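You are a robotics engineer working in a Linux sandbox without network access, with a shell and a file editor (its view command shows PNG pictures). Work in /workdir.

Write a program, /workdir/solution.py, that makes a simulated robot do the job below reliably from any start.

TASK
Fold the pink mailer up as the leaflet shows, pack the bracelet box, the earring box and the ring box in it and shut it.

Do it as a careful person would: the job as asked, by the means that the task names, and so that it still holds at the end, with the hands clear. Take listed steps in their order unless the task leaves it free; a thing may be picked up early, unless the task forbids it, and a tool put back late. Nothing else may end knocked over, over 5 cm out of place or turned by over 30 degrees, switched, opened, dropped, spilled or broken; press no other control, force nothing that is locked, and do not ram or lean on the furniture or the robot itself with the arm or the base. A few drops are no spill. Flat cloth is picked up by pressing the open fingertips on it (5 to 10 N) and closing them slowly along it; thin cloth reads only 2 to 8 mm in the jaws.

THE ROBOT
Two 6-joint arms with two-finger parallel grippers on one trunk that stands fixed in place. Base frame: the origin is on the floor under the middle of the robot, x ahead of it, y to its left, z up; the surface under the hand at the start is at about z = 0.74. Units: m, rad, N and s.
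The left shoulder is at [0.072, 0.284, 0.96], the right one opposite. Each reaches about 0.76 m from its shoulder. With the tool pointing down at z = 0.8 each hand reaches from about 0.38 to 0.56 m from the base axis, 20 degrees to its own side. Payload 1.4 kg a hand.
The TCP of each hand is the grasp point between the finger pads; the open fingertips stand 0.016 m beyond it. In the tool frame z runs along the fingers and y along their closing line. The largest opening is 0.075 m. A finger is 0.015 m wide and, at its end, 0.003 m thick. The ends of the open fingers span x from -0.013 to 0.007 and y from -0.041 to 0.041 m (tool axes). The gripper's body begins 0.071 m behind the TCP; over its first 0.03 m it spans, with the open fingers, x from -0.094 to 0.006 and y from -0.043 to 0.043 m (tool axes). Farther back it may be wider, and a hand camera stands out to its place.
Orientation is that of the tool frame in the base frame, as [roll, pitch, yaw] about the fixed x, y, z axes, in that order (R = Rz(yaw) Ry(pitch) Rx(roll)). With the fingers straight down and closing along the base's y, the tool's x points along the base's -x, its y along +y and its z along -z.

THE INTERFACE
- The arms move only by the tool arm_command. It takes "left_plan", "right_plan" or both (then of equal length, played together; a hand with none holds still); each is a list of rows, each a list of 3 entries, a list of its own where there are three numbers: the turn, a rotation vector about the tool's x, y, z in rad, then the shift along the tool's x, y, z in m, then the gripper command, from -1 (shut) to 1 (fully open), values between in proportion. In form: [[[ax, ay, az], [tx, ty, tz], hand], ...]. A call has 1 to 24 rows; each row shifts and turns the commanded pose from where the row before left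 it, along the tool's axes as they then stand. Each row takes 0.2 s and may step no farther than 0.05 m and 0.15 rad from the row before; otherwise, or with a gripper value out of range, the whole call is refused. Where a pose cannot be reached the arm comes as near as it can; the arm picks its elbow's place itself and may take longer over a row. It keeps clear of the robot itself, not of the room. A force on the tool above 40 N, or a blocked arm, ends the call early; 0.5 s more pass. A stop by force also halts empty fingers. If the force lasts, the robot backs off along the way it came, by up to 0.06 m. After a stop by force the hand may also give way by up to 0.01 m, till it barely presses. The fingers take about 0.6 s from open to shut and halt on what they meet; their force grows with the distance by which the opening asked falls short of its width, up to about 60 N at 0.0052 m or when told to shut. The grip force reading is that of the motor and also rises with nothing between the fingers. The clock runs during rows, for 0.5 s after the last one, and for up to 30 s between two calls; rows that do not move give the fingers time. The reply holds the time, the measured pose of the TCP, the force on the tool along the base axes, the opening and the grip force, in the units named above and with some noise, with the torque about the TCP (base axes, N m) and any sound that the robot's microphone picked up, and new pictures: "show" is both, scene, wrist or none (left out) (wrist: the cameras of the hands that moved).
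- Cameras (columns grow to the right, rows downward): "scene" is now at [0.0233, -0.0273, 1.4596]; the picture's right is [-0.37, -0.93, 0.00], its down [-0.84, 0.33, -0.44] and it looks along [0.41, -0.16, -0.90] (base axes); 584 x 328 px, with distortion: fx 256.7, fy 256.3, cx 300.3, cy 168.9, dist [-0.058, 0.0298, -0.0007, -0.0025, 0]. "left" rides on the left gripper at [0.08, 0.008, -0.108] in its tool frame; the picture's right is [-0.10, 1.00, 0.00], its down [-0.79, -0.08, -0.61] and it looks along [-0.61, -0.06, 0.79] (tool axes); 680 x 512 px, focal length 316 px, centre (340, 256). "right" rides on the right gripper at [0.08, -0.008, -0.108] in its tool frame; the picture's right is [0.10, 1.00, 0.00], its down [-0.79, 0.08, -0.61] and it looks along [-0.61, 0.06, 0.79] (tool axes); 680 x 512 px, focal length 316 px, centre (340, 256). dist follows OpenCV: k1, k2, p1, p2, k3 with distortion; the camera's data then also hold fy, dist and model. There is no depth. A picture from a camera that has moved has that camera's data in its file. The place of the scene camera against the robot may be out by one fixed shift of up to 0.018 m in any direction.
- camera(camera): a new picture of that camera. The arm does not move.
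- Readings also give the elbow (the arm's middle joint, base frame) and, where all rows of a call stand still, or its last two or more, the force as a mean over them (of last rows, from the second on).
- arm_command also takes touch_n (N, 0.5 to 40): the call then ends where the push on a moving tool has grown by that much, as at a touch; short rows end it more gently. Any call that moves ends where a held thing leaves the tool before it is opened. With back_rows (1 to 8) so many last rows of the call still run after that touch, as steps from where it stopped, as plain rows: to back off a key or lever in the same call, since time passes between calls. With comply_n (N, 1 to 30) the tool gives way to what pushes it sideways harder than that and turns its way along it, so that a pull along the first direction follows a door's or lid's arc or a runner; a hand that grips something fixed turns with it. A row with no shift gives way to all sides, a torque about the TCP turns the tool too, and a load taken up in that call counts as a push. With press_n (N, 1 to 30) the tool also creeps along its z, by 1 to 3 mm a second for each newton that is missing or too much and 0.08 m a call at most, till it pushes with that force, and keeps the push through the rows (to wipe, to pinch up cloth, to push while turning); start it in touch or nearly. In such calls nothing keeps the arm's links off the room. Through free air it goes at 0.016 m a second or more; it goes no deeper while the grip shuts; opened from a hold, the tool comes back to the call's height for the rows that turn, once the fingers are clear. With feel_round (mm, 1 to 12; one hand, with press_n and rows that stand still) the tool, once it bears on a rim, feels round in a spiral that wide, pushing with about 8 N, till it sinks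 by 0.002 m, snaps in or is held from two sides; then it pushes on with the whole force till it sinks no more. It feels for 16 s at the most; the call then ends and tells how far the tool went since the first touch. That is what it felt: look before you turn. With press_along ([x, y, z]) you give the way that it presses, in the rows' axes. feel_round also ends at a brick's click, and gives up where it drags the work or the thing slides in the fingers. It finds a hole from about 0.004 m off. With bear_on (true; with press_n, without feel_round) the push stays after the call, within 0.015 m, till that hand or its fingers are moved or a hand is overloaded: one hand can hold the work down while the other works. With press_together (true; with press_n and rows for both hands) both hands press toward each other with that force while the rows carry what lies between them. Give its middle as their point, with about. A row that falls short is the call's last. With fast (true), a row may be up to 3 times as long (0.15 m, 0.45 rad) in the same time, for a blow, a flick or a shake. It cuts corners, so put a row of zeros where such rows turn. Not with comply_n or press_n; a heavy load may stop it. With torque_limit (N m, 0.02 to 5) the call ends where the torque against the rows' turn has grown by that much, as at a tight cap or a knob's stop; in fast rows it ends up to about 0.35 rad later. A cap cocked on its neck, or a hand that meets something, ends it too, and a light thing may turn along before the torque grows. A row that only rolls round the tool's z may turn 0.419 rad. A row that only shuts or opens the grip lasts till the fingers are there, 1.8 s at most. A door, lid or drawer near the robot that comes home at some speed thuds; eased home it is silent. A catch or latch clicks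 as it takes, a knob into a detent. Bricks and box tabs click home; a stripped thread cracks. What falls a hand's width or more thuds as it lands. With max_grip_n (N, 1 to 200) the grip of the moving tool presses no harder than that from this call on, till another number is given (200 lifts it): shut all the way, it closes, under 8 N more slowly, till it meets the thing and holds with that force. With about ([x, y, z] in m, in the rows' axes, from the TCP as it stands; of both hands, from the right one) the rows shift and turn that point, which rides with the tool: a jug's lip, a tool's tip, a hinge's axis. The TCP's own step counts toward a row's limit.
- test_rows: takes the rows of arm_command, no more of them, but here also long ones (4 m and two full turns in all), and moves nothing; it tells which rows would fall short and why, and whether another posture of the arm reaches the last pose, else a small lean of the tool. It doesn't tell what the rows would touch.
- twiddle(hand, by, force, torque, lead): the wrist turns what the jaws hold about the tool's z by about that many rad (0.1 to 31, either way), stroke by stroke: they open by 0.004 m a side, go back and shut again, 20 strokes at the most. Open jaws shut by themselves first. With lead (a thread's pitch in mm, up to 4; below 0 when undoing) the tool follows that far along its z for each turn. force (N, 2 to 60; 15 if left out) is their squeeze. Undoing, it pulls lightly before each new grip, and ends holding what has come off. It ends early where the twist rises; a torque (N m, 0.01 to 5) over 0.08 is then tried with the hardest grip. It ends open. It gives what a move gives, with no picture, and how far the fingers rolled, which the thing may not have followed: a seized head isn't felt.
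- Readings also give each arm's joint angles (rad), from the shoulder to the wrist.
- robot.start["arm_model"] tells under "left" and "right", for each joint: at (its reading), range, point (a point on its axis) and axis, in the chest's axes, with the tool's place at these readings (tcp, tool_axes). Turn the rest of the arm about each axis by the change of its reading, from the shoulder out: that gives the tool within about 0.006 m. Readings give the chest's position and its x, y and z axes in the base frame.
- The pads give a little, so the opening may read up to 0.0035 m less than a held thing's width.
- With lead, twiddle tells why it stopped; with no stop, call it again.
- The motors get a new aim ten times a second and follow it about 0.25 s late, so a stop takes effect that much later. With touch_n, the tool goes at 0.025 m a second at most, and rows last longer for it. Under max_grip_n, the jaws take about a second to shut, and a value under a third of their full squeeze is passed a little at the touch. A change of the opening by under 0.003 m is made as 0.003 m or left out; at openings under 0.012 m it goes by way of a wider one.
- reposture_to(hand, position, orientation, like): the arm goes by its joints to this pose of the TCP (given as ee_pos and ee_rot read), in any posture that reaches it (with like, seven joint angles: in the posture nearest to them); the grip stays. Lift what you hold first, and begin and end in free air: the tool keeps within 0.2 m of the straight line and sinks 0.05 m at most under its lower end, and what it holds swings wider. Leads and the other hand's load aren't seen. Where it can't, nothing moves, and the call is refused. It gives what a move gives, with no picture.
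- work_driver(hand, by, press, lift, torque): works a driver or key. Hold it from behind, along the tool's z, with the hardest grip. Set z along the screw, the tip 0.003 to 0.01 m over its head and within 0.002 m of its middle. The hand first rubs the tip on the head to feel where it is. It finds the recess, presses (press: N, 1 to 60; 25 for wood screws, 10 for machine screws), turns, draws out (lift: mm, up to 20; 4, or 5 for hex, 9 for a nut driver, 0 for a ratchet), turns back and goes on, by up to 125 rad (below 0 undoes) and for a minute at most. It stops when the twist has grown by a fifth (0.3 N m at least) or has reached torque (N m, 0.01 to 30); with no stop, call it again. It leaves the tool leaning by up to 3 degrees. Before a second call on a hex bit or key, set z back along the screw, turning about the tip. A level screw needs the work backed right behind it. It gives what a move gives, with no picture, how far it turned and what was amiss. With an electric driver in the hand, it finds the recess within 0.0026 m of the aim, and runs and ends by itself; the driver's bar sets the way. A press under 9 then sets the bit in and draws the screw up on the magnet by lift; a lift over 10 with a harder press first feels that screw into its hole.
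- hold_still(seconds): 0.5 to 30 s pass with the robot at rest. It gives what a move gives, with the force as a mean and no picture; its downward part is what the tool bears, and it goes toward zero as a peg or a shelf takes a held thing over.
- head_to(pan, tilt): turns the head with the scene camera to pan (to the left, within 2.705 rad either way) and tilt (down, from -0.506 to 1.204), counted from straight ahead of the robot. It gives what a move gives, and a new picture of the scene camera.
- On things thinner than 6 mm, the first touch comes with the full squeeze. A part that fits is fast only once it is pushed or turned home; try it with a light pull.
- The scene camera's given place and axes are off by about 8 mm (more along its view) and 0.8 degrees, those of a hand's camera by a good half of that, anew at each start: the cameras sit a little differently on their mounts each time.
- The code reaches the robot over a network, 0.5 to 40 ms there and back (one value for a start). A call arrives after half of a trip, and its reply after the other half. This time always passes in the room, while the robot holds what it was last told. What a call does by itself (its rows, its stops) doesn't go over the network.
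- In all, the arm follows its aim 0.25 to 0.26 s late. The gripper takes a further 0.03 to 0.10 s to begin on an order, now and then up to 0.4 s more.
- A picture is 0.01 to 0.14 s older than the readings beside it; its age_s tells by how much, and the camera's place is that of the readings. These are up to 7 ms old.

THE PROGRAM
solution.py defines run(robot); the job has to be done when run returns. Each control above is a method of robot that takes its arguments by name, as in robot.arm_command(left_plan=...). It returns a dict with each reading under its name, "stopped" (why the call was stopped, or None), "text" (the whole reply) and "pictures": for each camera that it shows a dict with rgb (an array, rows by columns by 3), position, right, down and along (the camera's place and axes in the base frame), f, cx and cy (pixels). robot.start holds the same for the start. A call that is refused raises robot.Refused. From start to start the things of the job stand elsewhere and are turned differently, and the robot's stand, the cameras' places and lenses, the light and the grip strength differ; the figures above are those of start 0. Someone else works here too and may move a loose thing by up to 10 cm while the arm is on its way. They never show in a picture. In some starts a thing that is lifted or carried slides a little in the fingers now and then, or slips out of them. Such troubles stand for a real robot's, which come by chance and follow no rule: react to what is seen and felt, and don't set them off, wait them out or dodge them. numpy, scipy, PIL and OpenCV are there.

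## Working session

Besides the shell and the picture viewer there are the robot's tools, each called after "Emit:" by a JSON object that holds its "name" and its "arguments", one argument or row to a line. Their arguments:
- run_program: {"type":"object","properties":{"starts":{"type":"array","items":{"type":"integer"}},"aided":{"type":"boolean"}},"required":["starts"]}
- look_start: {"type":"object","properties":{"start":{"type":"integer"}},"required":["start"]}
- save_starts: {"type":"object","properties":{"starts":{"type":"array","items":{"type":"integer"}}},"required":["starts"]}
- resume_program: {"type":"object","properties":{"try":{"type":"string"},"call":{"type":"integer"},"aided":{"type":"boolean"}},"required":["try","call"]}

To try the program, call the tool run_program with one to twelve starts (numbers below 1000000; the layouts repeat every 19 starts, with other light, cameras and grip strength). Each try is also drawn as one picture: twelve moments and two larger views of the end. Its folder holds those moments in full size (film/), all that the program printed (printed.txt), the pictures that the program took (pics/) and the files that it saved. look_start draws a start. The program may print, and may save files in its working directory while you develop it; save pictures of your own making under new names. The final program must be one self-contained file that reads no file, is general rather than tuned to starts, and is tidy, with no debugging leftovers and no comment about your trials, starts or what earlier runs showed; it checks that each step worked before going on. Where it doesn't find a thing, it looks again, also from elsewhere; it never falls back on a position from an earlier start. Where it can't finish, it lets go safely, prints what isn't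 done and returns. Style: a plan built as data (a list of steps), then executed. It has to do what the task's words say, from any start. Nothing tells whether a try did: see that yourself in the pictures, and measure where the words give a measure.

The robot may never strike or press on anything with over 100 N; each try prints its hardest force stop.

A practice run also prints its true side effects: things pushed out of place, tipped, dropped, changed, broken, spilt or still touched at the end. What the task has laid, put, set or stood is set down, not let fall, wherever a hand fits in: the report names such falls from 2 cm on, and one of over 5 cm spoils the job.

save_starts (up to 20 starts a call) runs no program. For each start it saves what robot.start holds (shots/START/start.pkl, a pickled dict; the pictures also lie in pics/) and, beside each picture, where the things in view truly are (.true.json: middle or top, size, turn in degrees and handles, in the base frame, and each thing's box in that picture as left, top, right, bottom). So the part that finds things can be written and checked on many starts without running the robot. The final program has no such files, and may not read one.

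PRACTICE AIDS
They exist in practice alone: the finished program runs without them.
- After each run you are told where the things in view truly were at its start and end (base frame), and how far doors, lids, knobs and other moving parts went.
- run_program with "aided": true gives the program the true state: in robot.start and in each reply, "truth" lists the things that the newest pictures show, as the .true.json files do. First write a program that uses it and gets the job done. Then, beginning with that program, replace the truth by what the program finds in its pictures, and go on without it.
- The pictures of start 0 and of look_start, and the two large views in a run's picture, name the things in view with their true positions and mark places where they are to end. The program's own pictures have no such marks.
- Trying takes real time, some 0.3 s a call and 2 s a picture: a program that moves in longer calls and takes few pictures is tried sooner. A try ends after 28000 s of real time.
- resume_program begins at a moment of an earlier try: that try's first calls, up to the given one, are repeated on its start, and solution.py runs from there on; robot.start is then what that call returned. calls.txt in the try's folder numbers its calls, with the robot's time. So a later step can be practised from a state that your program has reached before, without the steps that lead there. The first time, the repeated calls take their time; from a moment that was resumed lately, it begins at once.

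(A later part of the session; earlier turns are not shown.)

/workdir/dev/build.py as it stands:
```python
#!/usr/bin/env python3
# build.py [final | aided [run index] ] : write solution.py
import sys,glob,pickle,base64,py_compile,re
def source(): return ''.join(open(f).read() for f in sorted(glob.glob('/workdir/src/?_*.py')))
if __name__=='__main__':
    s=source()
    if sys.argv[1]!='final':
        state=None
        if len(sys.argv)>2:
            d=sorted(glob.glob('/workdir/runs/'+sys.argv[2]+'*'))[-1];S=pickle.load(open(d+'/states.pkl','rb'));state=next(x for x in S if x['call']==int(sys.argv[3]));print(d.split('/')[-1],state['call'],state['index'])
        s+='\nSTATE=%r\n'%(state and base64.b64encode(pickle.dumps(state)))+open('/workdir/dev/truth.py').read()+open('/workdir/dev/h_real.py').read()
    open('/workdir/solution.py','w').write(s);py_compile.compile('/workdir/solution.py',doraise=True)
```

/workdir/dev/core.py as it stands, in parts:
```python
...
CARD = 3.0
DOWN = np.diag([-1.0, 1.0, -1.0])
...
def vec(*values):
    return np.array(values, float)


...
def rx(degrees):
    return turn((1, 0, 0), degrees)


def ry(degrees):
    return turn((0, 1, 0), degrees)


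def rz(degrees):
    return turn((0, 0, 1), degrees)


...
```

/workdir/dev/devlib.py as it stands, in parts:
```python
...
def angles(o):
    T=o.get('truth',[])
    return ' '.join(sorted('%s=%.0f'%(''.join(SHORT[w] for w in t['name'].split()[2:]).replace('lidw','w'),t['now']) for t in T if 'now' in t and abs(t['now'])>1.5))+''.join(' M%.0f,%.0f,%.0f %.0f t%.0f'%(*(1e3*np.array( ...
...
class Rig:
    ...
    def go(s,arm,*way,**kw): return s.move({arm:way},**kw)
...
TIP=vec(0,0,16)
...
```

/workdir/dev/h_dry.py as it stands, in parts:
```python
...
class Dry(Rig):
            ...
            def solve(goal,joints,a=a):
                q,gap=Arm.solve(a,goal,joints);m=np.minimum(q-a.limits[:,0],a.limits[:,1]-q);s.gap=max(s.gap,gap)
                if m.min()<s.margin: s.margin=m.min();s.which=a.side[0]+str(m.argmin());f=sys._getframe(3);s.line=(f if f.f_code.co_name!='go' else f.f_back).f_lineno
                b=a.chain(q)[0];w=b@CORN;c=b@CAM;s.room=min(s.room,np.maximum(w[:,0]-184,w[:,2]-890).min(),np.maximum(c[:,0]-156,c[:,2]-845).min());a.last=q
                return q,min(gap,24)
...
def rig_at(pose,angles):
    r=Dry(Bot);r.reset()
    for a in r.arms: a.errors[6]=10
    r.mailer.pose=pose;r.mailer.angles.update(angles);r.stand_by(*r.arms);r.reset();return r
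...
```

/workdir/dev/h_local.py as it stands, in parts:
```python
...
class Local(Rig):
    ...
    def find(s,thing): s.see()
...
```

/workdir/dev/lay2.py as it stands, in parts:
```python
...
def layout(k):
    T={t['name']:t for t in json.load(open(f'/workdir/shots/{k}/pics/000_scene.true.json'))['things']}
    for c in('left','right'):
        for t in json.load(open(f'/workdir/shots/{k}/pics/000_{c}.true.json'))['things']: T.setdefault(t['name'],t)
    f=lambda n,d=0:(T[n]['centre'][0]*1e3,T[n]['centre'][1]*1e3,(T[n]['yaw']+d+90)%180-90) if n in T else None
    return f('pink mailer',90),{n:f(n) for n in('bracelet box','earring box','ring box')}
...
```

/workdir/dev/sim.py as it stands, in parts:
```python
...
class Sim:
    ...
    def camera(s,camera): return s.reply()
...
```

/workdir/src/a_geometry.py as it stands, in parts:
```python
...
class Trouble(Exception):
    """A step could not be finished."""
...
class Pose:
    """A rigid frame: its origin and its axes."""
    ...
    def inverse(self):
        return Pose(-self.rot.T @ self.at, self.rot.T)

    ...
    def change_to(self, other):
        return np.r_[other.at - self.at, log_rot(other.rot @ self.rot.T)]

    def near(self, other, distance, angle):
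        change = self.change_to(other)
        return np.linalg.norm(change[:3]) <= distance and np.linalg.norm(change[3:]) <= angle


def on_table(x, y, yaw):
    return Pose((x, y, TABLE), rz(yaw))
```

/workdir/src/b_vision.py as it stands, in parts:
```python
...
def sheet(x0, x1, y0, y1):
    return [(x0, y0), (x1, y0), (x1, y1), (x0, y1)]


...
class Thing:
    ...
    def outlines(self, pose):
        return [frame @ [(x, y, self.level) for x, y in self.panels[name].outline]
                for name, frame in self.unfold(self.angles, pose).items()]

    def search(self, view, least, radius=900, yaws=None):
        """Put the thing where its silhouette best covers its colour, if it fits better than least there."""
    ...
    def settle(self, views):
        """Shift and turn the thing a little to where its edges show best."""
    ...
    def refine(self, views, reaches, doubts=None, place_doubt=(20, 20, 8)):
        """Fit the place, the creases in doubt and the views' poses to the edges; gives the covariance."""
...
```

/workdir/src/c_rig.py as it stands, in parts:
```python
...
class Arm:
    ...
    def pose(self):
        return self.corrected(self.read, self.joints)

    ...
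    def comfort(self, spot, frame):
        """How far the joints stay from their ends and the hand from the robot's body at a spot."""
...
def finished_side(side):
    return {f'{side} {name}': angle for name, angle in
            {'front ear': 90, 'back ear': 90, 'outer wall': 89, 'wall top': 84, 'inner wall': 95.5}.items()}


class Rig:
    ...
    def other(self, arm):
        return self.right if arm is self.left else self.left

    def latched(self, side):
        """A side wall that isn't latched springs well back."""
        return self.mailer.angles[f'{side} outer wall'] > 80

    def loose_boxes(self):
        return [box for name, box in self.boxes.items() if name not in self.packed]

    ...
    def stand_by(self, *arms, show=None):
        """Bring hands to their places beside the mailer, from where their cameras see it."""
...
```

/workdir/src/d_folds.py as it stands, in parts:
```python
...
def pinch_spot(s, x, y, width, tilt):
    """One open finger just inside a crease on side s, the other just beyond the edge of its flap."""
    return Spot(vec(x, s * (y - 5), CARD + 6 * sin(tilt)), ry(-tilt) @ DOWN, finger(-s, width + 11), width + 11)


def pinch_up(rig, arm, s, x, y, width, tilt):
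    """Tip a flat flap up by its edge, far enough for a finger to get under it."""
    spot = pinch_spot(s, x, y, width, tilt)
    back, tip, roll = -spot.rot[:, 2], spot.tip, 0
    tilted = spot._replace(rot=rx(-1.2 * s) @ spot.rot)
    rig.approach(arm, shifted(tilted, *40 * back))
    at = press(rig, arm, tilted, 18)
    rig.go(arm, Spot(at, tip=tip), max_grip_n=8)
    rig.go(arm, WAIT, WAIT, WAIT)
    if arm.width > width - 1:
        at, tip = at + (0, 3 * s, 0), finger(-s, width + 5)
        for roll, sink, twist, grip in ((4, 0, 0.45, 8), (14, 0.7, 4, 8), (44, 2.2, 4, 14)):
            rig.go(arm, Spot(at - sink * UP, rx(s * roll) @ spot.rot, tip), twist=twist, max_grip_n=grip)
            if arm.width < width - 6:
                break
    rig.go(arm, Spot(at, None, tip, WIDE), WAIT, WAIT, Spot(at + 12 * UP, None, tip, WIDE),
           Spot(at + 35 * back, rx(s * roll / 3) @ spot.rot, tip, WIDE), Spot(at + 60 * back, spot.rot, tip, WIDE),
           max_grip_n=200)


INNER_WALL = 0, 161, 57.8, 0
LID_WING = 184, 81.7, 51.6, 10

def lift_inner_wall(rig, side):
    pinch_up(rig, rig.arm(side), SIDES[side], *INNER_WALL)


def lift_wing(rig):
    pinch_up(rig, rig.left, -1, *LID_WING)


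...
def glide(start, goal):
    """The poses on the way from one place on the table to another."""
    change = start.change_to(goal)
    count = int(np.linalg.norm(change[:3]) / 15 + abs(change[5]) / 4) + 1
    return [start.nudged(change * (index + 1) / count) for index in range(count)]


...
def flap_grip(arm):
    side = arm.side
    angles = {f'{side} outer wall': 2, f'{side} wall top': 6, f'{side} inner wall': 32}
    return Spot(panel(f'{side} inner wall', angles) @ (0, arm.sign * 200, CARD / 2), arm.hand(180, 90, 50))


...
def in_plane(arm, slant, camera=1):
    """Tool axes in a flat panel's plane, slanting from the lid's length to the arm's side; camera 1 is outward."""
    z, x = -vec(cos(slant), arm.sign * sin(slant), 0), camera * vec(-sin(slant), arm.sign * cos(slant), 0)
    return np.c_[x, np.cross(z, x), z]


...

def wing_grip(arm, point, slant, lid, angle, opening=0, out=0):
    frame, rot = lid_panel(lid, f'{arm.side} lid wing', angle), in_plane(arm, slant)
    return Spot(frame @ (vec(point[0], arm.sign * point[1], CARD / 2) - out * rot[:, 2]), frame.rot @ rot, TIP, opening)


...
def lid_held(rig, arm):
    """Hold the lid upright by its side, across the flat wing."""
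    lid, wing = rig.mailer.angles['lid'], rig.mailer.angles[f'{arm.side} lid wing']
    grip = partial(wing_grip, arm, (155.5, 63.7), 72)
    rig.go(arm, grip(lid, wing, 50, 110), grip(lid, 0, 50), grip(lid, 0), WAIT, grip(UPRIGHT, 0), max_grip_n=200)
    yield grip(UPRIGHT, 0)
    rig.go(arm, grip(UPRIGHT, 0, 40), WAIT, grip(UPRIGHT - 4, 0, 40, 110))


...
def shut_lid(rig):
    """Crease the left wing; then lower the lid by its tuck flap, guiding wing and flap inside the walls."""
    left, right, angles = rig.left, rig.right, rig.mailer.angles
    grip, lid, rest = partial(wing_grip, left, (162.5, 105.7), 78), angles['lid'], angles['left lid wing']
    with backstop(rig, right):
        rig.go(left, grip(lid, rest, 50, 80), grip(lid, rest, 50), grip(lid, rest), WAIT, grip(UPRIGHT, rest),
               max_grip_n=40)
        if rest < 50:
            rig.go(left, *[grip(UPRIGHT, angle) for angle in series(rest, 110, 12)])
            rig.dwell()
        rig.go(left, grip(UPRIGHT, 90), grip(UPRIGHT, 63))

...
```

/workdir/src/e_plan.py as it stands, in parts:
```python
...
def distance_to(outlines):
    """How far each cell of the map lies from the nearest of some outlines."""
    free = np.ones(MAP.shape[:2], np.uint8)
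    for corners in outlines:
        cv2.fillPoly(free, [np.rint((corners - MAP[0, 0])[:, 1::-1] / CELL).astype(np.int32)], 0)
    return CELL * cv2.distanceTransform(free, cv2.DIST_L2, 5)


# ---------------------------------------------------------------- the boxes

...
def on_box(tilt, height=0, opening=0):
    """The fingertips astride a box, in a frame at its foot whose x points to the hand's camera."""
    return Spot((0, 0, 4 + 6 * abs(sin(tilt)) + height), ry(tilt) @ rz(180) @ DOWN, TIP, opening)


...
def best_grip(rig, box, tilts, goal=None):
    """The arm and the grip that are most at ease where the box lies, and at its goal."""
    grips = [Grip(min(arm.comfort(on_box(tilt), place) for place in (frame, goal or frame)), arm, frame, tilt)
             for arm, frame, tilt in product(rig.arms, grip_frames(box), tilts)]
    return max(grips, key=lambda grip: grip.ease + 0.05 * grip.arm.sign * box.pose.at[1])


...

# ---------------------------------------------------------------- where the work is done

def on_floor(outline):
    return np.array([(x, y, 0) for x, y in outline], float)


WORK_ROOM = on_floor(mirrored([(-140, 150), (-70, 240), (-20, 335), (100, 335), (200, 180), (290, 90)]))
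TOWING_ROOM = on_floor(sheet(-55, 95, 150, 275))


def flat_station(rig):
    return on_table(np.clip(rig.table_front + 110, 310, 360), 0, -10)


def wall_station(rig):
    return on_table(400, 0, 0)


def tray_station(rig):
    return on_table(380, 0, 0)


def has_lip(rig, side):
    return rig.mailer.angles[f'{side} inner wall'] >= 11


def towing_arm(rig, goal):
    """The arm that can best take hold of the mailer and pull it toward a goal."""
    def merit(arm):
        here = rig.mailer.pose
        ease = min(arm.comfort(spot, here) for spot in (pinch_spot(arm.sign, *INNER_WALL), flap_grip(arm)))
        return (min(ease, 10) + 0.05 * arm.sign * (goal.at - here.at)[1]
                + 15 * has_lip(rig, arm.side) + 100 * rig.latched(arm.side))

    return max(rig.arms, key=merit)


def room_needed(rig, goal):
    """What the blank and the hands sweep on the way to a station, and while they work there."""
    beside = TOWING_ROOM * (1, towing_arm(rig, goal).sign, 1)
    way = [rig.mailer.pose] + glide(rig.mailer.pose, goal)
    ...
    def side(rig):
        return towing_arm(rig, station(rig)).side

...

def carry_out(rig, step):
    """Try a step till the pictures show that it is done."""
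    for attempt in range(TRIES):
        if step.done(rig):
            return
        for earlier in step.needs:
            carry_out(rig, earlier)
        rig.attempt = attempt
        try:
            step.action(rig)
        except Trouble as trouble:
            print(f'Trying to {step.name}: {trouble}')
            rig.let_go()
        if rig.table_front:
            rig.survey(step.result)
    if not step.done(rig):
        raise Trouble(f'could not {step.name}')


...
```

View /tmp/a.png

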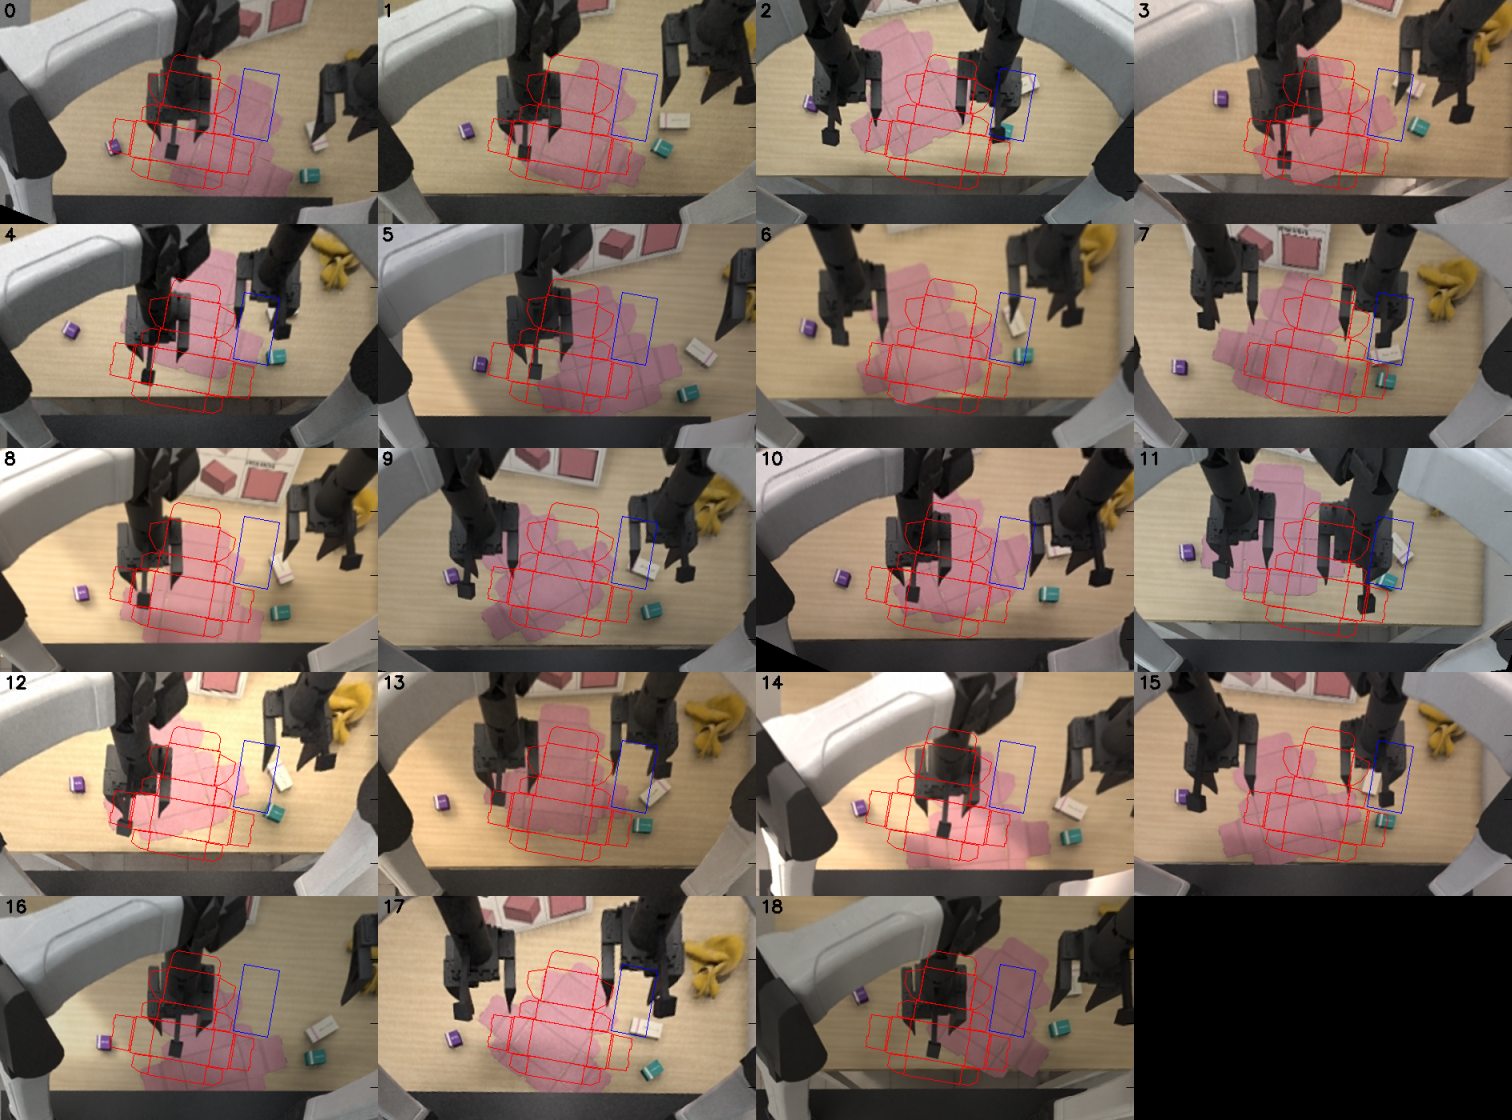

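```bash
cd /workdir/dev; cat > t3.py <<'EOF'
from h_dry import *
r=rig_at(on_table(368,-22,0),{})
def c(arm,tilt,M):
    sp=on_box(tilt);rot=M.rot@sp.rot;g=Pose(M@sp.at-rot@sp.tip,rot);q,gap=arm.solve(g,arm.joints);m=np.minimum(q-arm.limits[:,0],arm.limits[:,1]-q);v=arm.comfort(sp,M)
    return '%5.0f%s'%(v,'j%d'%m.argmin() if abs(v-m.min()+gap)<.01 else 'ko')
for name,h,t in(('bracelet',180,28),('earring',-90,10),('earring',180,10)):
    print(name,h,t,'  y=-220..-520')
    for x in range(240,600,60): print(x,*[c(r.right,t,on_table(x,y,h)) for y in range(-220,-560,-60)])
for k in range(19):
    m,b=lay2.layout(k);out=[]
    for n,v in b.items():
        bx=r.boxes[n];bx.pose=on_table(*v);sl=SLOTS[n];goal=r.mailer.pose@Pose((sl.x,sl.y,3),rz(sl.heading));g=best_grip(r,bx,[sl.tilt],goal);g2=best_grip(r,bx,(0,25,-20));out.append('%s %4.0f | %s %3.0f t%3d  '%(g.arm.side[0],g.ease,g2.arm.side[0],g2.ease,g2.tilt))
    print(k,*out)
EOF
python t3.py
```

```text
bracelet 180 28   y=-220..-520
240   -52ko   -63ko   -52ko   -52ko   -52ko   -52ko
300   -15ko   -15ko   -15ko   -15ko   -15ko   -15ko
360    28j2    25j2    26j2    30j2    38j2    45ko
420    43j2    40j2    40j2    44j2    51j2    60j2
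480    58j2    56j2    56j2    60j2    66j2    74j4
540    75j1    73j2    74j2    75j1    71j1    67j1
earring -90 10   y=-220..-520
240     9ko     9ko     9ko     0j5   -42j5   -71j5
300    34j2    31j2    21j5     7j5   -16j5   -45j5
360    46j5    34j5    22j5    11j5     0j5   -25j5
420    43j5    33j5    23j5    14j5     5j5   -10j5
480    41j5    32j5    24j5    16j5     8j5     1j5
540    36j3    32j5    24j5    17j5    10j5     4j5
earring 180 10   y=-220..-520
240    -8ko    -8ko    -8ko    -8ko    -8ko    -8ko
300    13ko    13ko    13ko    13ko    13ko    13ko
360    48j2    45j2    46j2    50j2    56j2    62j3
420    64j2    62j2    62j2    64j3    60j3    55j3
480    56j3    57j3    57j3    55j3    51j3    46j3
540    44j3    46j3    46j3    43j3    39j3    31j3
0 r   45 | r  53 t  0   r   -8 | r  43 t-20   l   46 | l  55 t  0  
1 r   31 | r  45 t  0   r   39 | r  50 t  0   l   54 | l  57 t  0  
2 r   47 | r  47 t 25   r   54 | r  55 t  0   l   55 | l  59 t 25  
3 r   49 | r  50 t 25   r   55 | r  54 t  0   l   55 | l  57 t 25  
4 r   50 | r  51 t 25   r   47 | r  58 t  0   l   55 | l  55 t 25  
5 r   29 | r  46 t-20   r   -8 | r  47 t-20   l   46 | l  58 t  0  
6 r   56 | r  60 t 25   r   48 | r  57 t  0   l   55 | l  54 t 25  
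7 r   20 | r  49 t-20   r   12 | r  41 t-20   l   45 | l  56 t  0  
8 r   41 | r  51 t  0   r   -6 | r  43 t-20   l   41 | l  53 t-20  
9 r   52 | r  53 t 25   r   16 | r  41 t-20   l   55 | l  52 t  0  
10 r   53 | r  54 t 25   r   41 | r  52 t  0   l   52 | l  55 t  0  
11 r   57 | r  61 t 25   r   50 | r  57 t  0   l   55 | l  53 t 25  
12 r   57 | r  63 t 25   r   47 | r  58 t  0   l   55 | l  51 t 25  
13 r   47 | r  52 t  0   r   32 | r  46 t  0   l   55 | l  53 t  0  
14 r   22 | r  49 t-20   r   -1 | r  43 t-20   l   52 | l  58 t  0  
15 r   55 | r  58 t 25   r   38 | r  49 t  0   l   55 | l  52 t  0  
16 r   41 | r  52 t  0   r    3 | r  41 t-20   l   43 | l  54 t  0  
17 r   37 | r  52 t  0   r   -7 | r  47 t-20   l   42 | l  53 t  0  
18 r   57 | r  71 t 25   r   54 | r  55 t  0   l   55 | l  65 t 25  
```

```bash
cd /workdir/src; python - <<'EOF'
p='d_folds.py';s=open(p).read()
s=s.replace("LID_WING = 184, 81.7, 51.6, 10","LID_WING = 184, 81.7, 51.6, 20").replace("pinch_up(rig, rig.left, -1, *LID_WING)","pinch_up(rig, rig.right, *LID_WING)")
s=s.replace("pinch_up(rig, rig.arm(side), SIDES[side], *INNER_WALL)","pinch_up(rig, rig.arm(side), *INNER_WALL)")
s=s.replace('''def pinch_up(rig, arm, s, x, y, width, tilt):
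    """Tip a flat flap up by its edge, far enough for a finger to get under it."""
    spot = pinch_spot(s, x, y, width, tilt)
    back, tip, roll = -spot.rot[:, 2], spot.tip, 0
''','''def pinch_up(rig, arm, x, y, width, tilt):
    """Tip a flat flap up by its edge, far enough for a finger to get under it."""
    s, spot = arm.sign, pinch_spot(arm.sign, x, y, width, tilt)
    back, tip, roll = -spot.rot[:, 2], spot.tip, 0
    top = next((top for top in range(44, 24, -3)
                if arm.comfort(spot._replace(rot=rx(s * top) @ spot.rot), rig.mailer.pose) > 1), 24)
''')
s=s.replace("(44, 2.2, 4, 14))","(top, top / 20, 4, 14))")
s=s.replace("def wing_grip(arm, point, slant, lid, angle, opening=0, out=0):","def wing_grip(arm, point, lid, angle, opening=0, out=0):").replace("in_plane(arm, slant)\n    return Spot(frame @ (vec(point","in_plane(arm, 72)\n    return Spot(frame @ (vec(point")
s=s.replace("(155.5, 63.7), 72)","(155.5, 63.7))").replace("(162.5, 105.7), 78)","(162.5, 105.7))")
open(p,'w').write(s)

p='e_plan.py';s=open(p).read()
a=s.index("# ---------------------------------------------------------------- the boxes");b=s.index("def carry_out")
s=s[:a]+'''# ---------------------------------------------------------------- where the work is done

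# A place for the mailer, how far it may be off it, and the room that it and the hands need on the table there.
Station = namedtuple('Station', 'x y yaw distance angle room')
FLAT = Station(322, -30, -10, 14, 6, [(-125, 290, -150, 150), (-65, 65, -245, 245), (55, 285, -272, -150)])
WALLS = Station(402, 0, 0, 25, 7, [(-170, 160, -160, 160), (-65, 65, -235, 235), (-25, 100, -330, 330)])
FRONT = WALLS._replace(x=410, distance=14)
TRAY = Station(368, -22, 0, 13, 3.5, [])


def place_of(rig, station):
    return on_table(max(station.x, min(rig.table_front + 105, 355)), station.y, station.yaw)


def has_arrived(rig, station):
    leeway = 1 + rig.attempt / 3
    return rig.mailer.pose.near(place_of(rig, station), leeway * station.distance, leeway * station.angle)


def has_lip(rig, side):
    return rig.mailer.angles[f'{side} inner wall'] >= 11


def towing_arm(rig, station):
    """The arm that can best take hold of the mailer and pull it to a station."""
    def merit(arm):
        here, wing = rig.mailer.pose, rig.mailer.angles[f'{arm.side} lid wing']
        ease = min(arm.comfort(spot, here) for spot in (pinch_spot(arm.sign, *INNER_WALL), flap_grip(arm)))
        pull = arm.sign * (station.y - here.at[1]) / 20
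        return min(ease, 10) + pull + 15 * has_lip(rig, arm.side) + 100 * rig.latched(arm.side) - 50 * (wing > 45)

    return max(rig.arms, key=merit)


def slide(rig, station):
    arm = towing_arm(rig, station)
    (slide_by_wall if rig.latched(arm.side) else slide_by_flap)(rig, arm, place_of(rig, station))


def patches(pose, rectangles):
    return [pose @ np.c_[sheet(*rectangle), np.zeros(4)] for rectangle in rectangles]


def room_needed(rig, station):
    """What the blank and the hands sweep on the way to a station, and while they work there."""
    here, goal = rig.mailer.pose, place_of(rig, station)
    if has_arrived(rig, station):
        return patches(here, station.room)
    s = towing_arm(rig, station).sign
    return patches(goal, station.room) + [outline for pose in (here, *glide(here, goal)) for outline in (
        *patches(pose, [(-30, 40, s * 150, s * 255)]), *rig.mailer.outlines(pose))]


def boxes_in_the_way(rig, station):
    distance = distance_to(room_needed(rig, station))
    return [box for box in rig.loose_boxes()
            if not box.pose or distance[distance_to(box.outlines(box.pose)[:1]) == 0].min() < 8]


def clear_the_way(rig, station):
    for box in rig.loose_boxes():
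        if not box.pose:
            rig.find(box)
    for box in boxes_in_the_way(rig, station):
        park(rig, box, room_needed(rig, station) + patches(place_of(rig, WALLS), WALLS.room))
        rig.stand_by(*rig.arms)


# ---------------------------------------------------------------- the boxes

# A box's place in the mailer, the way the hand's camera points there, the hand's possible tilts toward that
# side, and the ways, counted from the box's length, in which the camera may point when the box is taken.
Slot = namedtuple('Slot', 'x y heading tilts quarters')
SLOTS = {'bracelet box': Slot(4, 0, 180, (28,), (0, 180)),
         'earring box': Slot(0, -44, -90, (10, -8), (90, 270)),
         'ring box': Slot(-6, 44, 90, (10, -8), (0, 90, 180, 270))}
Grip = namedtuple('Grip', 'ease arm frame tilt')


def on_box(tilt, height=0, opening=0):
    """The fingertips astride a box, in a frame at its foot whose x points to the hand's camera."""
    return Spot((0, 0, 4 + 6 * abs(sin(tilt)) + height), ry(tilt) @ rz(180) @ DOWN, TIP, opening)


def grip_frames(box):
    return [box.pose @ Pose(rot=rz(quarter)) for quarter in SLOTS[box.name].quarters]


def best_grip(rig, box, tilts, goal):
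    """The arm and the grip that are most at ease both where the box lies and at its goal."""
    grips = [Grip(min(arm.comfort(on_box(tilt), place) for place in (frame, goal)), arm, frame, tilt)
             for arm, frame, tilt in product(rig.arms, grip_frames(box), tilts)]
    return max(grips, key=lambda grip: min(grip.ease, 25) + grip.tilt / 10 + grip.arm.sign * box.pose.at[1] / 20)


def look_at(rig, arm, box, spot, frame):
    views = rig.views(rig.go(arm, spot, WAIT, frame=frame, show='wrist'))
    if not box.search(views[0], SURELY_THERE[box.name], 130):
        box.pose = None
        raise Trouble(f'the {box.name} is not where it was')
    box.settle(views)
    box.refine(views, (3, 2, 2))


def pick_up(rig, box, grip):
    """Come down on a box, looking on the way as it may be moved meanwhile, and grip it."""
    _, arm, frame, tilt = grip
    width, height = BOXES[box.name][SLOTS[box.name].quarters[0] == 0], 110
    for _ in range(6):
        look_at(rig, arm, box, on_box(tilt, height, width + 20), frame)
        before, frame = frame, min(grip_frames(box), key=lambda other: abs(frame.change_to(other)[5]))
        if height < 50 and before.near(frame, 8, 8):
            break
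        height = 35 if before.near(frame, 40, 45) else 110
    rig.go(arm, on_box(tilt, 22, width + 20), on_box(tilt, 0, width + 20), WAIT, frame=frame, step=12)
    rig.go(arm, on_box(tilt), WAIT, WAIT, WAIT, frame=frame, max_grip_n=22)
    if abs(arm.width - width + 1) > 5:
        raise Trouble(f'the fingers missed the {box.name}')
    return frame, width


def move_box(rig, box, grip, goal, way):
    """Carry a box along a way of frames and heights, lower it there and set it down at a goal close by."""
    _, arm, _, tilt = grip
    frame, width = pick_up(rig, box, grip)
    rig.go(arm, *[Spot(place @ on_box(tilt, height).at, place.rot @ on_box(tilt).rot)
                  for place, height in [(frame, 28), *way]], WAIT, frame=Pose(), step=20, carrying=True)
    if arm.width < width - 8:
        raise Trouble(f'the {box.name} slipped from the fingers')
    free, over = arm.force[2], way[-1][0]
    for place, height in (over, 12), (over, 4), (goal, 2), (goal, -1):
        rig.go(arm, on_box(tilt, height), WAIT, frame=place, step=6, carrying=True)
        if arm.force[2] > free + 10:
            break
    rig.go(arm, on_box(tilt, height, width + 7), WAIT, WAIT, on_box(tilt, 30, width + 7), frame=place, step=10,
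           max_grip_n=200)
    box.pose = on_table(*goal.at[:2], 0)
    look_at(rig, arm, box, on_box(tilt, 90, width + 7), goal)


def park(rig, box, keep_clear):
    """Put a box down on the nearest bare piece of table that is out of the way and well within reach."""
    others = [other.outlines(other.pose)[0] for other in rig.loose_boxes() if other is not box]
    room = np.minimum(distance_to(keep_clear + others) - 12, CELL * cv2.distanceTransform(rig.bare_table, cv2.DIST_L2, 5))
    places = MAP[::6, ::6][room[::6, ::6] > np.hypot(*BOXES[box.name][:2]) / 2 + 12]
    for x, y, _ in sorted(places, key=lambda place: np.linalg.norm(place - box.pose.at)):
        arm = rig.left if y > 0 else rig.right
        for goal in [on_table(x, y, arm.sign * heading) for heading in (180, 135)]:
            if max(arm.comfort(on_box(tilt), goal) for tilt in SLOTS[box.name].tilts) > 12:
                grip = best_grip(rig, box, (10, -15), goal)
                if grip.ease > 2:
                    return move_box(rig, box, grip, goal, [(goal, 28)])
    raise Trouble(f'there is no free place for the {box.name}')


def pack(rig, name):
    box, slot, mailer = rig.boxes[name], SLOTS[name], rig.mailer.pose
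    if not box.pose:
        rig.find(box)

    def place(x, y):
        return mailer @ Pose((x, y, CARD), rz(slot.heading))

    goal, over = place(slot.x, slot.y), place(slot.x, slot.y + 7 * np.sign(slot.y))
    if best_grip(rig, box, slot.tilts, goal).ease < 2:
        park(rig, box, patches(mailer, WALLS.room))
    beside = place(-10, 170 * np.sign((mailer.inverse() @ box.pose.at)[1]))
    move_box(rig, box, best_grip(rig, box, slot.tilts, goal), goal, [(beside, 28), (beside, 74), (over, 74), (over, 26)])
    x, y, _ = (mailer.inverse() @ box.outlines(box.pose)[0]).T
    if x.min() > -52 and x.max() < 60 and np.abs(y).max() < 78:
        rig.packed.add(name)


# ---------------------------------------------------------------- the plan

# What is done, how to tell that it is done, the creases it should leave changed, and what has to hold before.
Step = namedtuple('Step', 'name action done result needs', defaults=({}, ()))
TRIES = 4


def fold(name, action, crease, least, result, needs):
    """A step that is done once a crease rests at some angle at least."""
    return Step(name, action, lambda rig: rig.mailer.angles[crease] >= least, result, needs)


def at(station):
    """The steps that get the mailer to a station, with room around it."""
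    def side(rig):
        return towing_arm(rig, station).side

    clear = Step('move the boxes out of the way', partial(clear_the_way, station=station),
                 lambda rig: not station.room or not boxes_in_the_way(rig, station))
    lip = Step('lift an edge to pull by', lambda rig: lift_inner_wall(rig, side(rig)),
               lambda rig: has_lip(rig, side(rig)), {'left inner wall': 0, 'right inner wall': 0}, [clear])
    return [clear, Step('slide the mailer into place', partial(slide, station=station),
                        partial(has_arrived, station=station), {}, [lip, clear]), clear]


def make_plan():
    lips = {side: Step(f'lift the edge of the {side} inner wall', partial(lift_inner_wall, side=side),
                       partial(has_lip, side=side), {f'{side} inner wall': 18}) for side in SIDES}
    wing = fold('lift the edge of the right wing', lift_wing, 'right lid wing', 10, {'right lid wing': 16}, at(FLAT))
    ears = {side: [fold(f'fold the {side} {end} ear in', partial(action, side=side), f'{side} {end} ear', 72,
                        {f'{side} {end} ear': 85}, at(WALLS))
                   for end, action in (('back', fold_back_ear), ('front', fold_front_ear))] for side in SIDES}
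    return [
        Step('find the mailer and the boxes', get_bearings, lambda rig: rig.table_front),
        *[lip._replace(needs=at(FLAT)) for lip in lips.values()],
        fold('crease the front wall', crease_front_wall, 'front wall', 14, {'front wall': 22}, [wing, *at(FLAT)]),
        fold('raise the back wall', raise_back_wall, 'back wall', 62, {'back wall': 74, 'lid': -14}, at(FLAT)),
        fold('raise the front wall', raise_front_wall, 'front wall', 72, {'front wall': 83}, at(FRONT)),
        *ears['right'], *ears['left'],
        *[Step(f'roll the {side} side wall over and latch it', partial(roll_side, side=side),
               partial(Rig.latched, side=side), finished_side(side), [*ears[side], lips[side], *at(WALLS)])
          for side in ('right', 'left')],
        *[Step(f'pack the {name}', partial(pack, name=name), lambda rig, name=name: name in rig.packed, {}, at(TRAY))
          for name in BOXES],
        fold('fold the right wing', crease_right_wing, 'right lid wing', 82, {'right lid wing': 92}, at(TRAY)),
        fold('fold the tuck flap', crease_tuck_flap, 'tuck flap', 40, {'tuck flap': 58}, at(TRAY)),
        fold('fold the left wing and shut the lid', shut_lid, 'lid', 84,
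             {'lid': 90, 'tuck flap': 90, 'left lid wing': 90, 'right lid wing': 90}, at(TRAY))]


'''+s[b:]
s=s.replace('''    for attempt in range(TRIES):
        if step.done(rig):
            return
        for earlier in step.needs:
            carry_out(rig, earlier)
        rig.attempt = attempt
''','''    for attempt in range(TRIES + 1):
        rig.attempt = attempt
        if step.done(rig):
            return
        if attempt == TRIES:
            raise Trouble(f'could not {step.name}')
        for earlier in step.needs:
            carry_out(rig, earlier)
        rig.attempt = attempt
        if step.done(rig):
            return
''').replace('''    if not step.done(rig):
        raise Trouble(f'could not {step.name}')
''','')
open(p,'w').write(s)
EOF
cd ../dev; cat > all.sh <<'EOF'
#!/bin/bash
# all.sh "layouts" args...
L=$1; shift
for k in $L; do echo $k; done | xargs -P2 -I{} sh -c 'f=185; case {} in 2|3|4|6|11|12|13|18) f=250;; esac; ./h_local.py layout={} front=$f '"$*"' > /tmp/all_{}.txt 2>&1'
for k in $L; do echo "== $k"; cat /tmp/all_$k.txt; done
EOF
chmod +x all.sh; ./all.sh "$(seq 0 18)" last=2 muf=.8 | sed -E 's/[LR][pm][01]~box[0-9] //g' | cut -c1-150
```

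```text
== 0
   3  19s move the boxes out of the way: M290,-159,-19  378,-450,19 254,-432,-87 296,276,0
  23  18s lift an edge to pull by: M290,-162,-19 Li=8
  43  18s lift an edge to pull by: M289,-164,-19 Li=20
  63  10s slide the mailer into place: M319,-39,-10 Li=20
  75  16s lift the edge of the right inner wall: M320,-36,-11 Li=20 Ri=10
  93  16s lift the edge of the right inner wall: M319,-34,-10 Li=20 Ri=27
end 110s real 25s
== 1
   3  37s move the boxes out of the way: M341,-65,-21  416,-415,180 311,-370,90 391,274,-70
  41  18s lift an edge to pull by: M340,-66,-21 Li=11
  62  18s lift an edge to pull by: M339,-68,-21 Li=28
  82   9s slide the mailer into place: M320,-34,-10 Li=28
  93  16s lift the edge of the right inner wall: M321,-30,-11 Li=28 Ri=8
 110  16s lift the edge of the right inner wall: M321,-28,-10 Li=28 Ri=27
end 128s real 26s
== 2
   3  38s move the boxes out of the way: M464,28,27  492,-416,0 311,-340,90 468,364,75
  42  17s lift an edge to pull by: M467,23,28 Li=10
  62  17s lift an edge to pull by: M468,21,27 Li=25
  81  11s slide the mailer into place: M368,-37,-6 Li=25
  94   8s slide the mailer into place: M355,-36,-9 Li=25
 104  17s lift the edge of the right inner wall: M356,-32,-10 Li=25 Ri=9
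 123  17s lift the edge of the right inner wall: M356,-30,-9 Li=24 Ri=27
end 142s real 31s
== 3
   3  36s move the boxes out of the way: M363,-55,23  491,-416,0 356,-386,90 468,261,89
  40  19s lift an edge to pull by: M362,-54,23 Ri=10
  61  19s lift an edge to pull by: M360,-53,24 Ri=28
  82   0s slide the mailer into place: M360,-53,24 Ri=28
Trying to slide the mailer into place: the right hand cannot reach
  83   0s slide the mailer into place: M360,-53,24 Ri=28
Trying to slide the mailer into place: the right hand cannot reach
  84   0s slide the mailer into place: M360,-53,24 Ri=28
Trying to slide the mailer into place: the right hand cannot reach
  85   0s slide the mailer into place: M360,-53,24 Ri=28
Trying to slide the mailer into place: the right hand cannot reach
STOPPED could not slide the mailer into place
end 86s real 15s
== 4
   3  36s move the boxes out of the way: M443,-67,-15  490,-415,0 356,-386,-90 452,310,62
  40  15s lift an edge to pull by: M443,-67,-15 Li=23 Lt=2
Trying to lift an edge to pull by: the left hand cannot reach
While letting go: the left hand cannot reach
While letting go: the left hand cannot reach
  58  17s lift an edge to pull by: M442,-73,-15 Li=14
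  77  10s slide the mailer into place: M373,-50,-4 Li=15
  88   8s slide the mailer into place: M359,-47,-8 Li=16
  98   8s slide the mailer into place: M355,-46,-9 Li=16
 107  17s lift the edge of the right inner wall: M357,-41,-9 Li=16 Ri=10
 126  17s lift the edge of the right inner wall: M356,-40,-9 Li=15 Ri=27
end 145s real 29s
== 5
   3  21s move the boxes out of the way: M308,-196,16  381,-471,53 257,-435,-73 297,275,180
  25  18s lift an edge to pull by: M309,-199,16 Li=6
  46  18s lift an edge to pull by: M311,-202,16 Li=14
  66  12s slide the mailer into place: M309,-47,-13 Li=16 Lcam~KEEP
  80   8s slide the mailer into place: M316,-45,-11 Li=16
  90   8s slide the mailer into place: M319,-45,-10 Li=16
  99  16s lift the edge of the right inner wall: M320,-41,-10 Li=16 Ri=10
 117  16s lift the edge of the right inner wall: M319,-40,-10 Li=16 Ri=27
end 135s real 33s
== 6
   3  35s move the boxes out of the way: M369,-6,17  476,-417,0 311,-340,-90 453,357,76
  39  19s lift an edge to pull by: M368,-5,17 Ri=10
  60  19s lift an edge to pull by: M366,-3,17 Ri=28
  81   9s slide the mailer into place: M353,-25,-9 Ri=28
  91  19s lift the edge of the left inner wall: M353,-30,-9 Li=13 Ri=28
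end 112s real 27s
== 7
   3  39s move the boxes out of the way: M356,71,-17  326,-387,-135 251,-340,90 343,393,87
  43  16s lift an edge to pull by: M359,76,-17 Ri=11
  61  10s slide the mailer into place: M325,-13,-10 Ri=16 Rcam~KEEP
  73  18s lift the edge of the left inner wall: M325,-14,-10 Li=9 Ri=16
  93   8s slide the mailer into place: M324,-16,-11 Li=10 Ri=17 Rcam~KEEP
 102  18s lift the edge of the left inner wall: M323,-18,-11 Li=28 Ri=16
end 122s real 28s
== 8
   3  17s move the boxes out of the way: M277,-49,-10  416,-416,0 280,-322,-85 341,293,-80
  21  18s lift an edge to pull by: M277,-54,-9 Li=11
  41  18s lift an edge to pull by: M276,-56,-10 Li=29
  61   9s slide the mailer into place: M316,-33,-11 Li=29
  72  16s lift the edge of the right inner wall: M318,-29,-11 Li=29 Ri=9
  89  16s lift the edge of the right inner wall: M317,-27,-11 Li=29 Ri=27
end 107s real 26s
== 9
   3  36s move the boxes out of the way: M367,22,31  431,-416,0 280,-341,-90 409,324,-74
  40  19s lift an edge to pull by: M365,24,31 Ri=12
  61   0s slide the mailer into place: M365,24,31 Ri=12
Trying to slide the mailer into place: the right hand cannot reach
  62  16s lift an edge to pull by: M367,21,31 Li=13 Ri=12
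  81  11s slide the mailer into place: M322,-45,-9 Li=17 Ri=13 Lcam~KEEP
end 93s real 20s
== 10
   3  17s move the boxes out of the way: M395,-130,22  472,-428,-79 329,-388,87 326,290,90
  21  18s lift an edge to pull by: M397,-133,22 Li=6
  41  18s lift an edge to pull by: M398,-136,22 Li=16
  61  11s slide the mailer into place: M330,-48,-7 Li=16
  75   8s slide the mailer into place: M323,-45,-9 Li=17
  84   8s slide the mailer into place: M322,-44,-9 Li=17
  94  16s lift the edge of the right inner wall: M323,-40,-9 Li=17 Ri=9
 112  16s lift the edge of the right inner wall: M322,-39,-9 Li=17 Ri=27
end 129s real 30s
== 11
   3  36s move the boxes out of the way: M450,103,-3  475,-417,0 311,-340,90 450,364,-84
  40  17s lift an edge to pull by: M451,106,-3 Ri=5
  59  15s lift an edge to pull by: M452,108,-2 Ri=30 Rt=2
Trying to lift an edge to pull by: the right hand cannot reach
While letting go: the right hand cannot reach
While letting go: the right hand cannot reach
  77   9s slide the mailer into place: M356,-15,-12 Ri=14
  89  19s lift the edge of the left inner wall: M356,-19,-12 Li=12 Ri=14
end 110s real 24s
== 12
   3  34s move the boxes out of the way: M420,-23,15  476,-416,0 311,-340,90 447,278,-86
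  39  17s lift an edge to pull by: M426,-35,16 Li=10
  57  17s lift an edge to pull by: M427,-38,16 Li=23
  76  10s slide the mailer into place: M365,-38,-7 Li=23
  88  17s lift the edge of the right inner wall: M367,-33,-7 Li=23 Ri=8
 107  17s lift the edge of the right inner wall: M366,-32,-7 Li=23 Ri=27
end 126s real 28s
== 13
   3  35s move the boxes out of the way: M421,5,-7  416,-416,0 311,-340,90 395,360,-80
  39  18s lift an edge to pull by: M422,9,-8 Ri=11
  59  18s lift an edge to pull by: M422,12,-7 Ri=26
  79   9s slide the mailer into place: M358,-25,-11 Ri=26
  90  19s lift the edge of the left inner wall: M358,-30,-10 Li=13 Ri=26
end 111s real 25s
== 14
   3  37s move the boxes out of the way: M262,-155,6  371,-434,63 265,-477,-90 326,290,0
  41  16s lift an edge to pull by: M262,-154,6 Ri=8
  59  16s lift an edge to pull by: M259,-154,8 Ri=27
  78  11s slide the mailer into place: M323,-27,-10 Ri=28 Rcam~KEEP
  90  18s lift the edge of the left inner wall: M323,-28,-10 Li=8 Ri=27
 110  18s lift the edge of the left inner wall: M322,-30,-10 Li=27 Ri=27
end 130s real 27s
== 15
   3  37s move the boxes out of the way: M319,62,16  445,-416,0 266,-340,90 396,394,89
  41  19s lift an edge to pull by: M318,63,16 Ri=10
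  62  19s lift an edge to pull by: M317,66,16 Ri=28
  83  10s slide the mailer into place: M318,-25,-9 Ri=28 Rcam~KEEP
  95  18s lift the edge of the left inner wall: M318,-28,-8 Li=10 Ri=27
 115  18s lift the edge of the left inner wall: M317,-30,-9 Li=28 Ri=27
end 134s real 30s
== 16
   3  21s move the boxes out of the way: M258,-134,14  372,-459,-59 288,-442,-82 297,275,180
  25  16s lift an edge to pull by: M258,-135,14 Ri=2
  43  16s lift an edge to pull by: M257,-134,15 Ri=16
  61  11s slide the mailer into place: M327,-21,-10 Ri=21 Rcam~KEEP
  74  18s lift the edge of the left inner wall: M326,-22,-10 Li=9 Ri=21
  94  18s lift the edge of the left inner wall: M325,-24,-10 Li=28 Ri=21
end 113s real 23s
== 17
   3  38s move the boxes out of the way: M325,25,-35  326,-386,45 236,-326,-90 347,302,-71
  42  19s lift an edge to pull by: M324,24,-35 Li=11
  63   0s slide the mailer into place: M324,24,-35 Li=11
Trying to slide the mailer into place: the left hand cannot reach
  64   0s slide the mailer into place: M324,24,-35 Li=11
Trying to slide the mailer into place: the left hand cannot reach
  65   0s slide the mailer into place: M324,24,-35 Li=11
Trying to slide the mailer into place: the left hand cannot reach
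  66   0s slide the mailer into place: M324,24,-35 Li=11
Trying to slide the mailer into place: the left hand cannot reach
STOPPED could not slide the mailer into place
end 67s real 13s
== 18
   3  19s move the boxes out of the way: M380,-184,-33  513,-459,5 368,-421,-77 327,290,0
  23  16s lift an edge to pull by: M382,-181,-33 Ri=8
  42  16s lift an edge to pull by: M382,-179,-33 Ri=28
  60  11s slide the mailer into place: M357,-27,-11 Ri=28 Rcam~KEEP
  73  19s lift the edge of the left inner wall: M357,-32,-11 Li=13 Ri=27
end 94s real 21s
```

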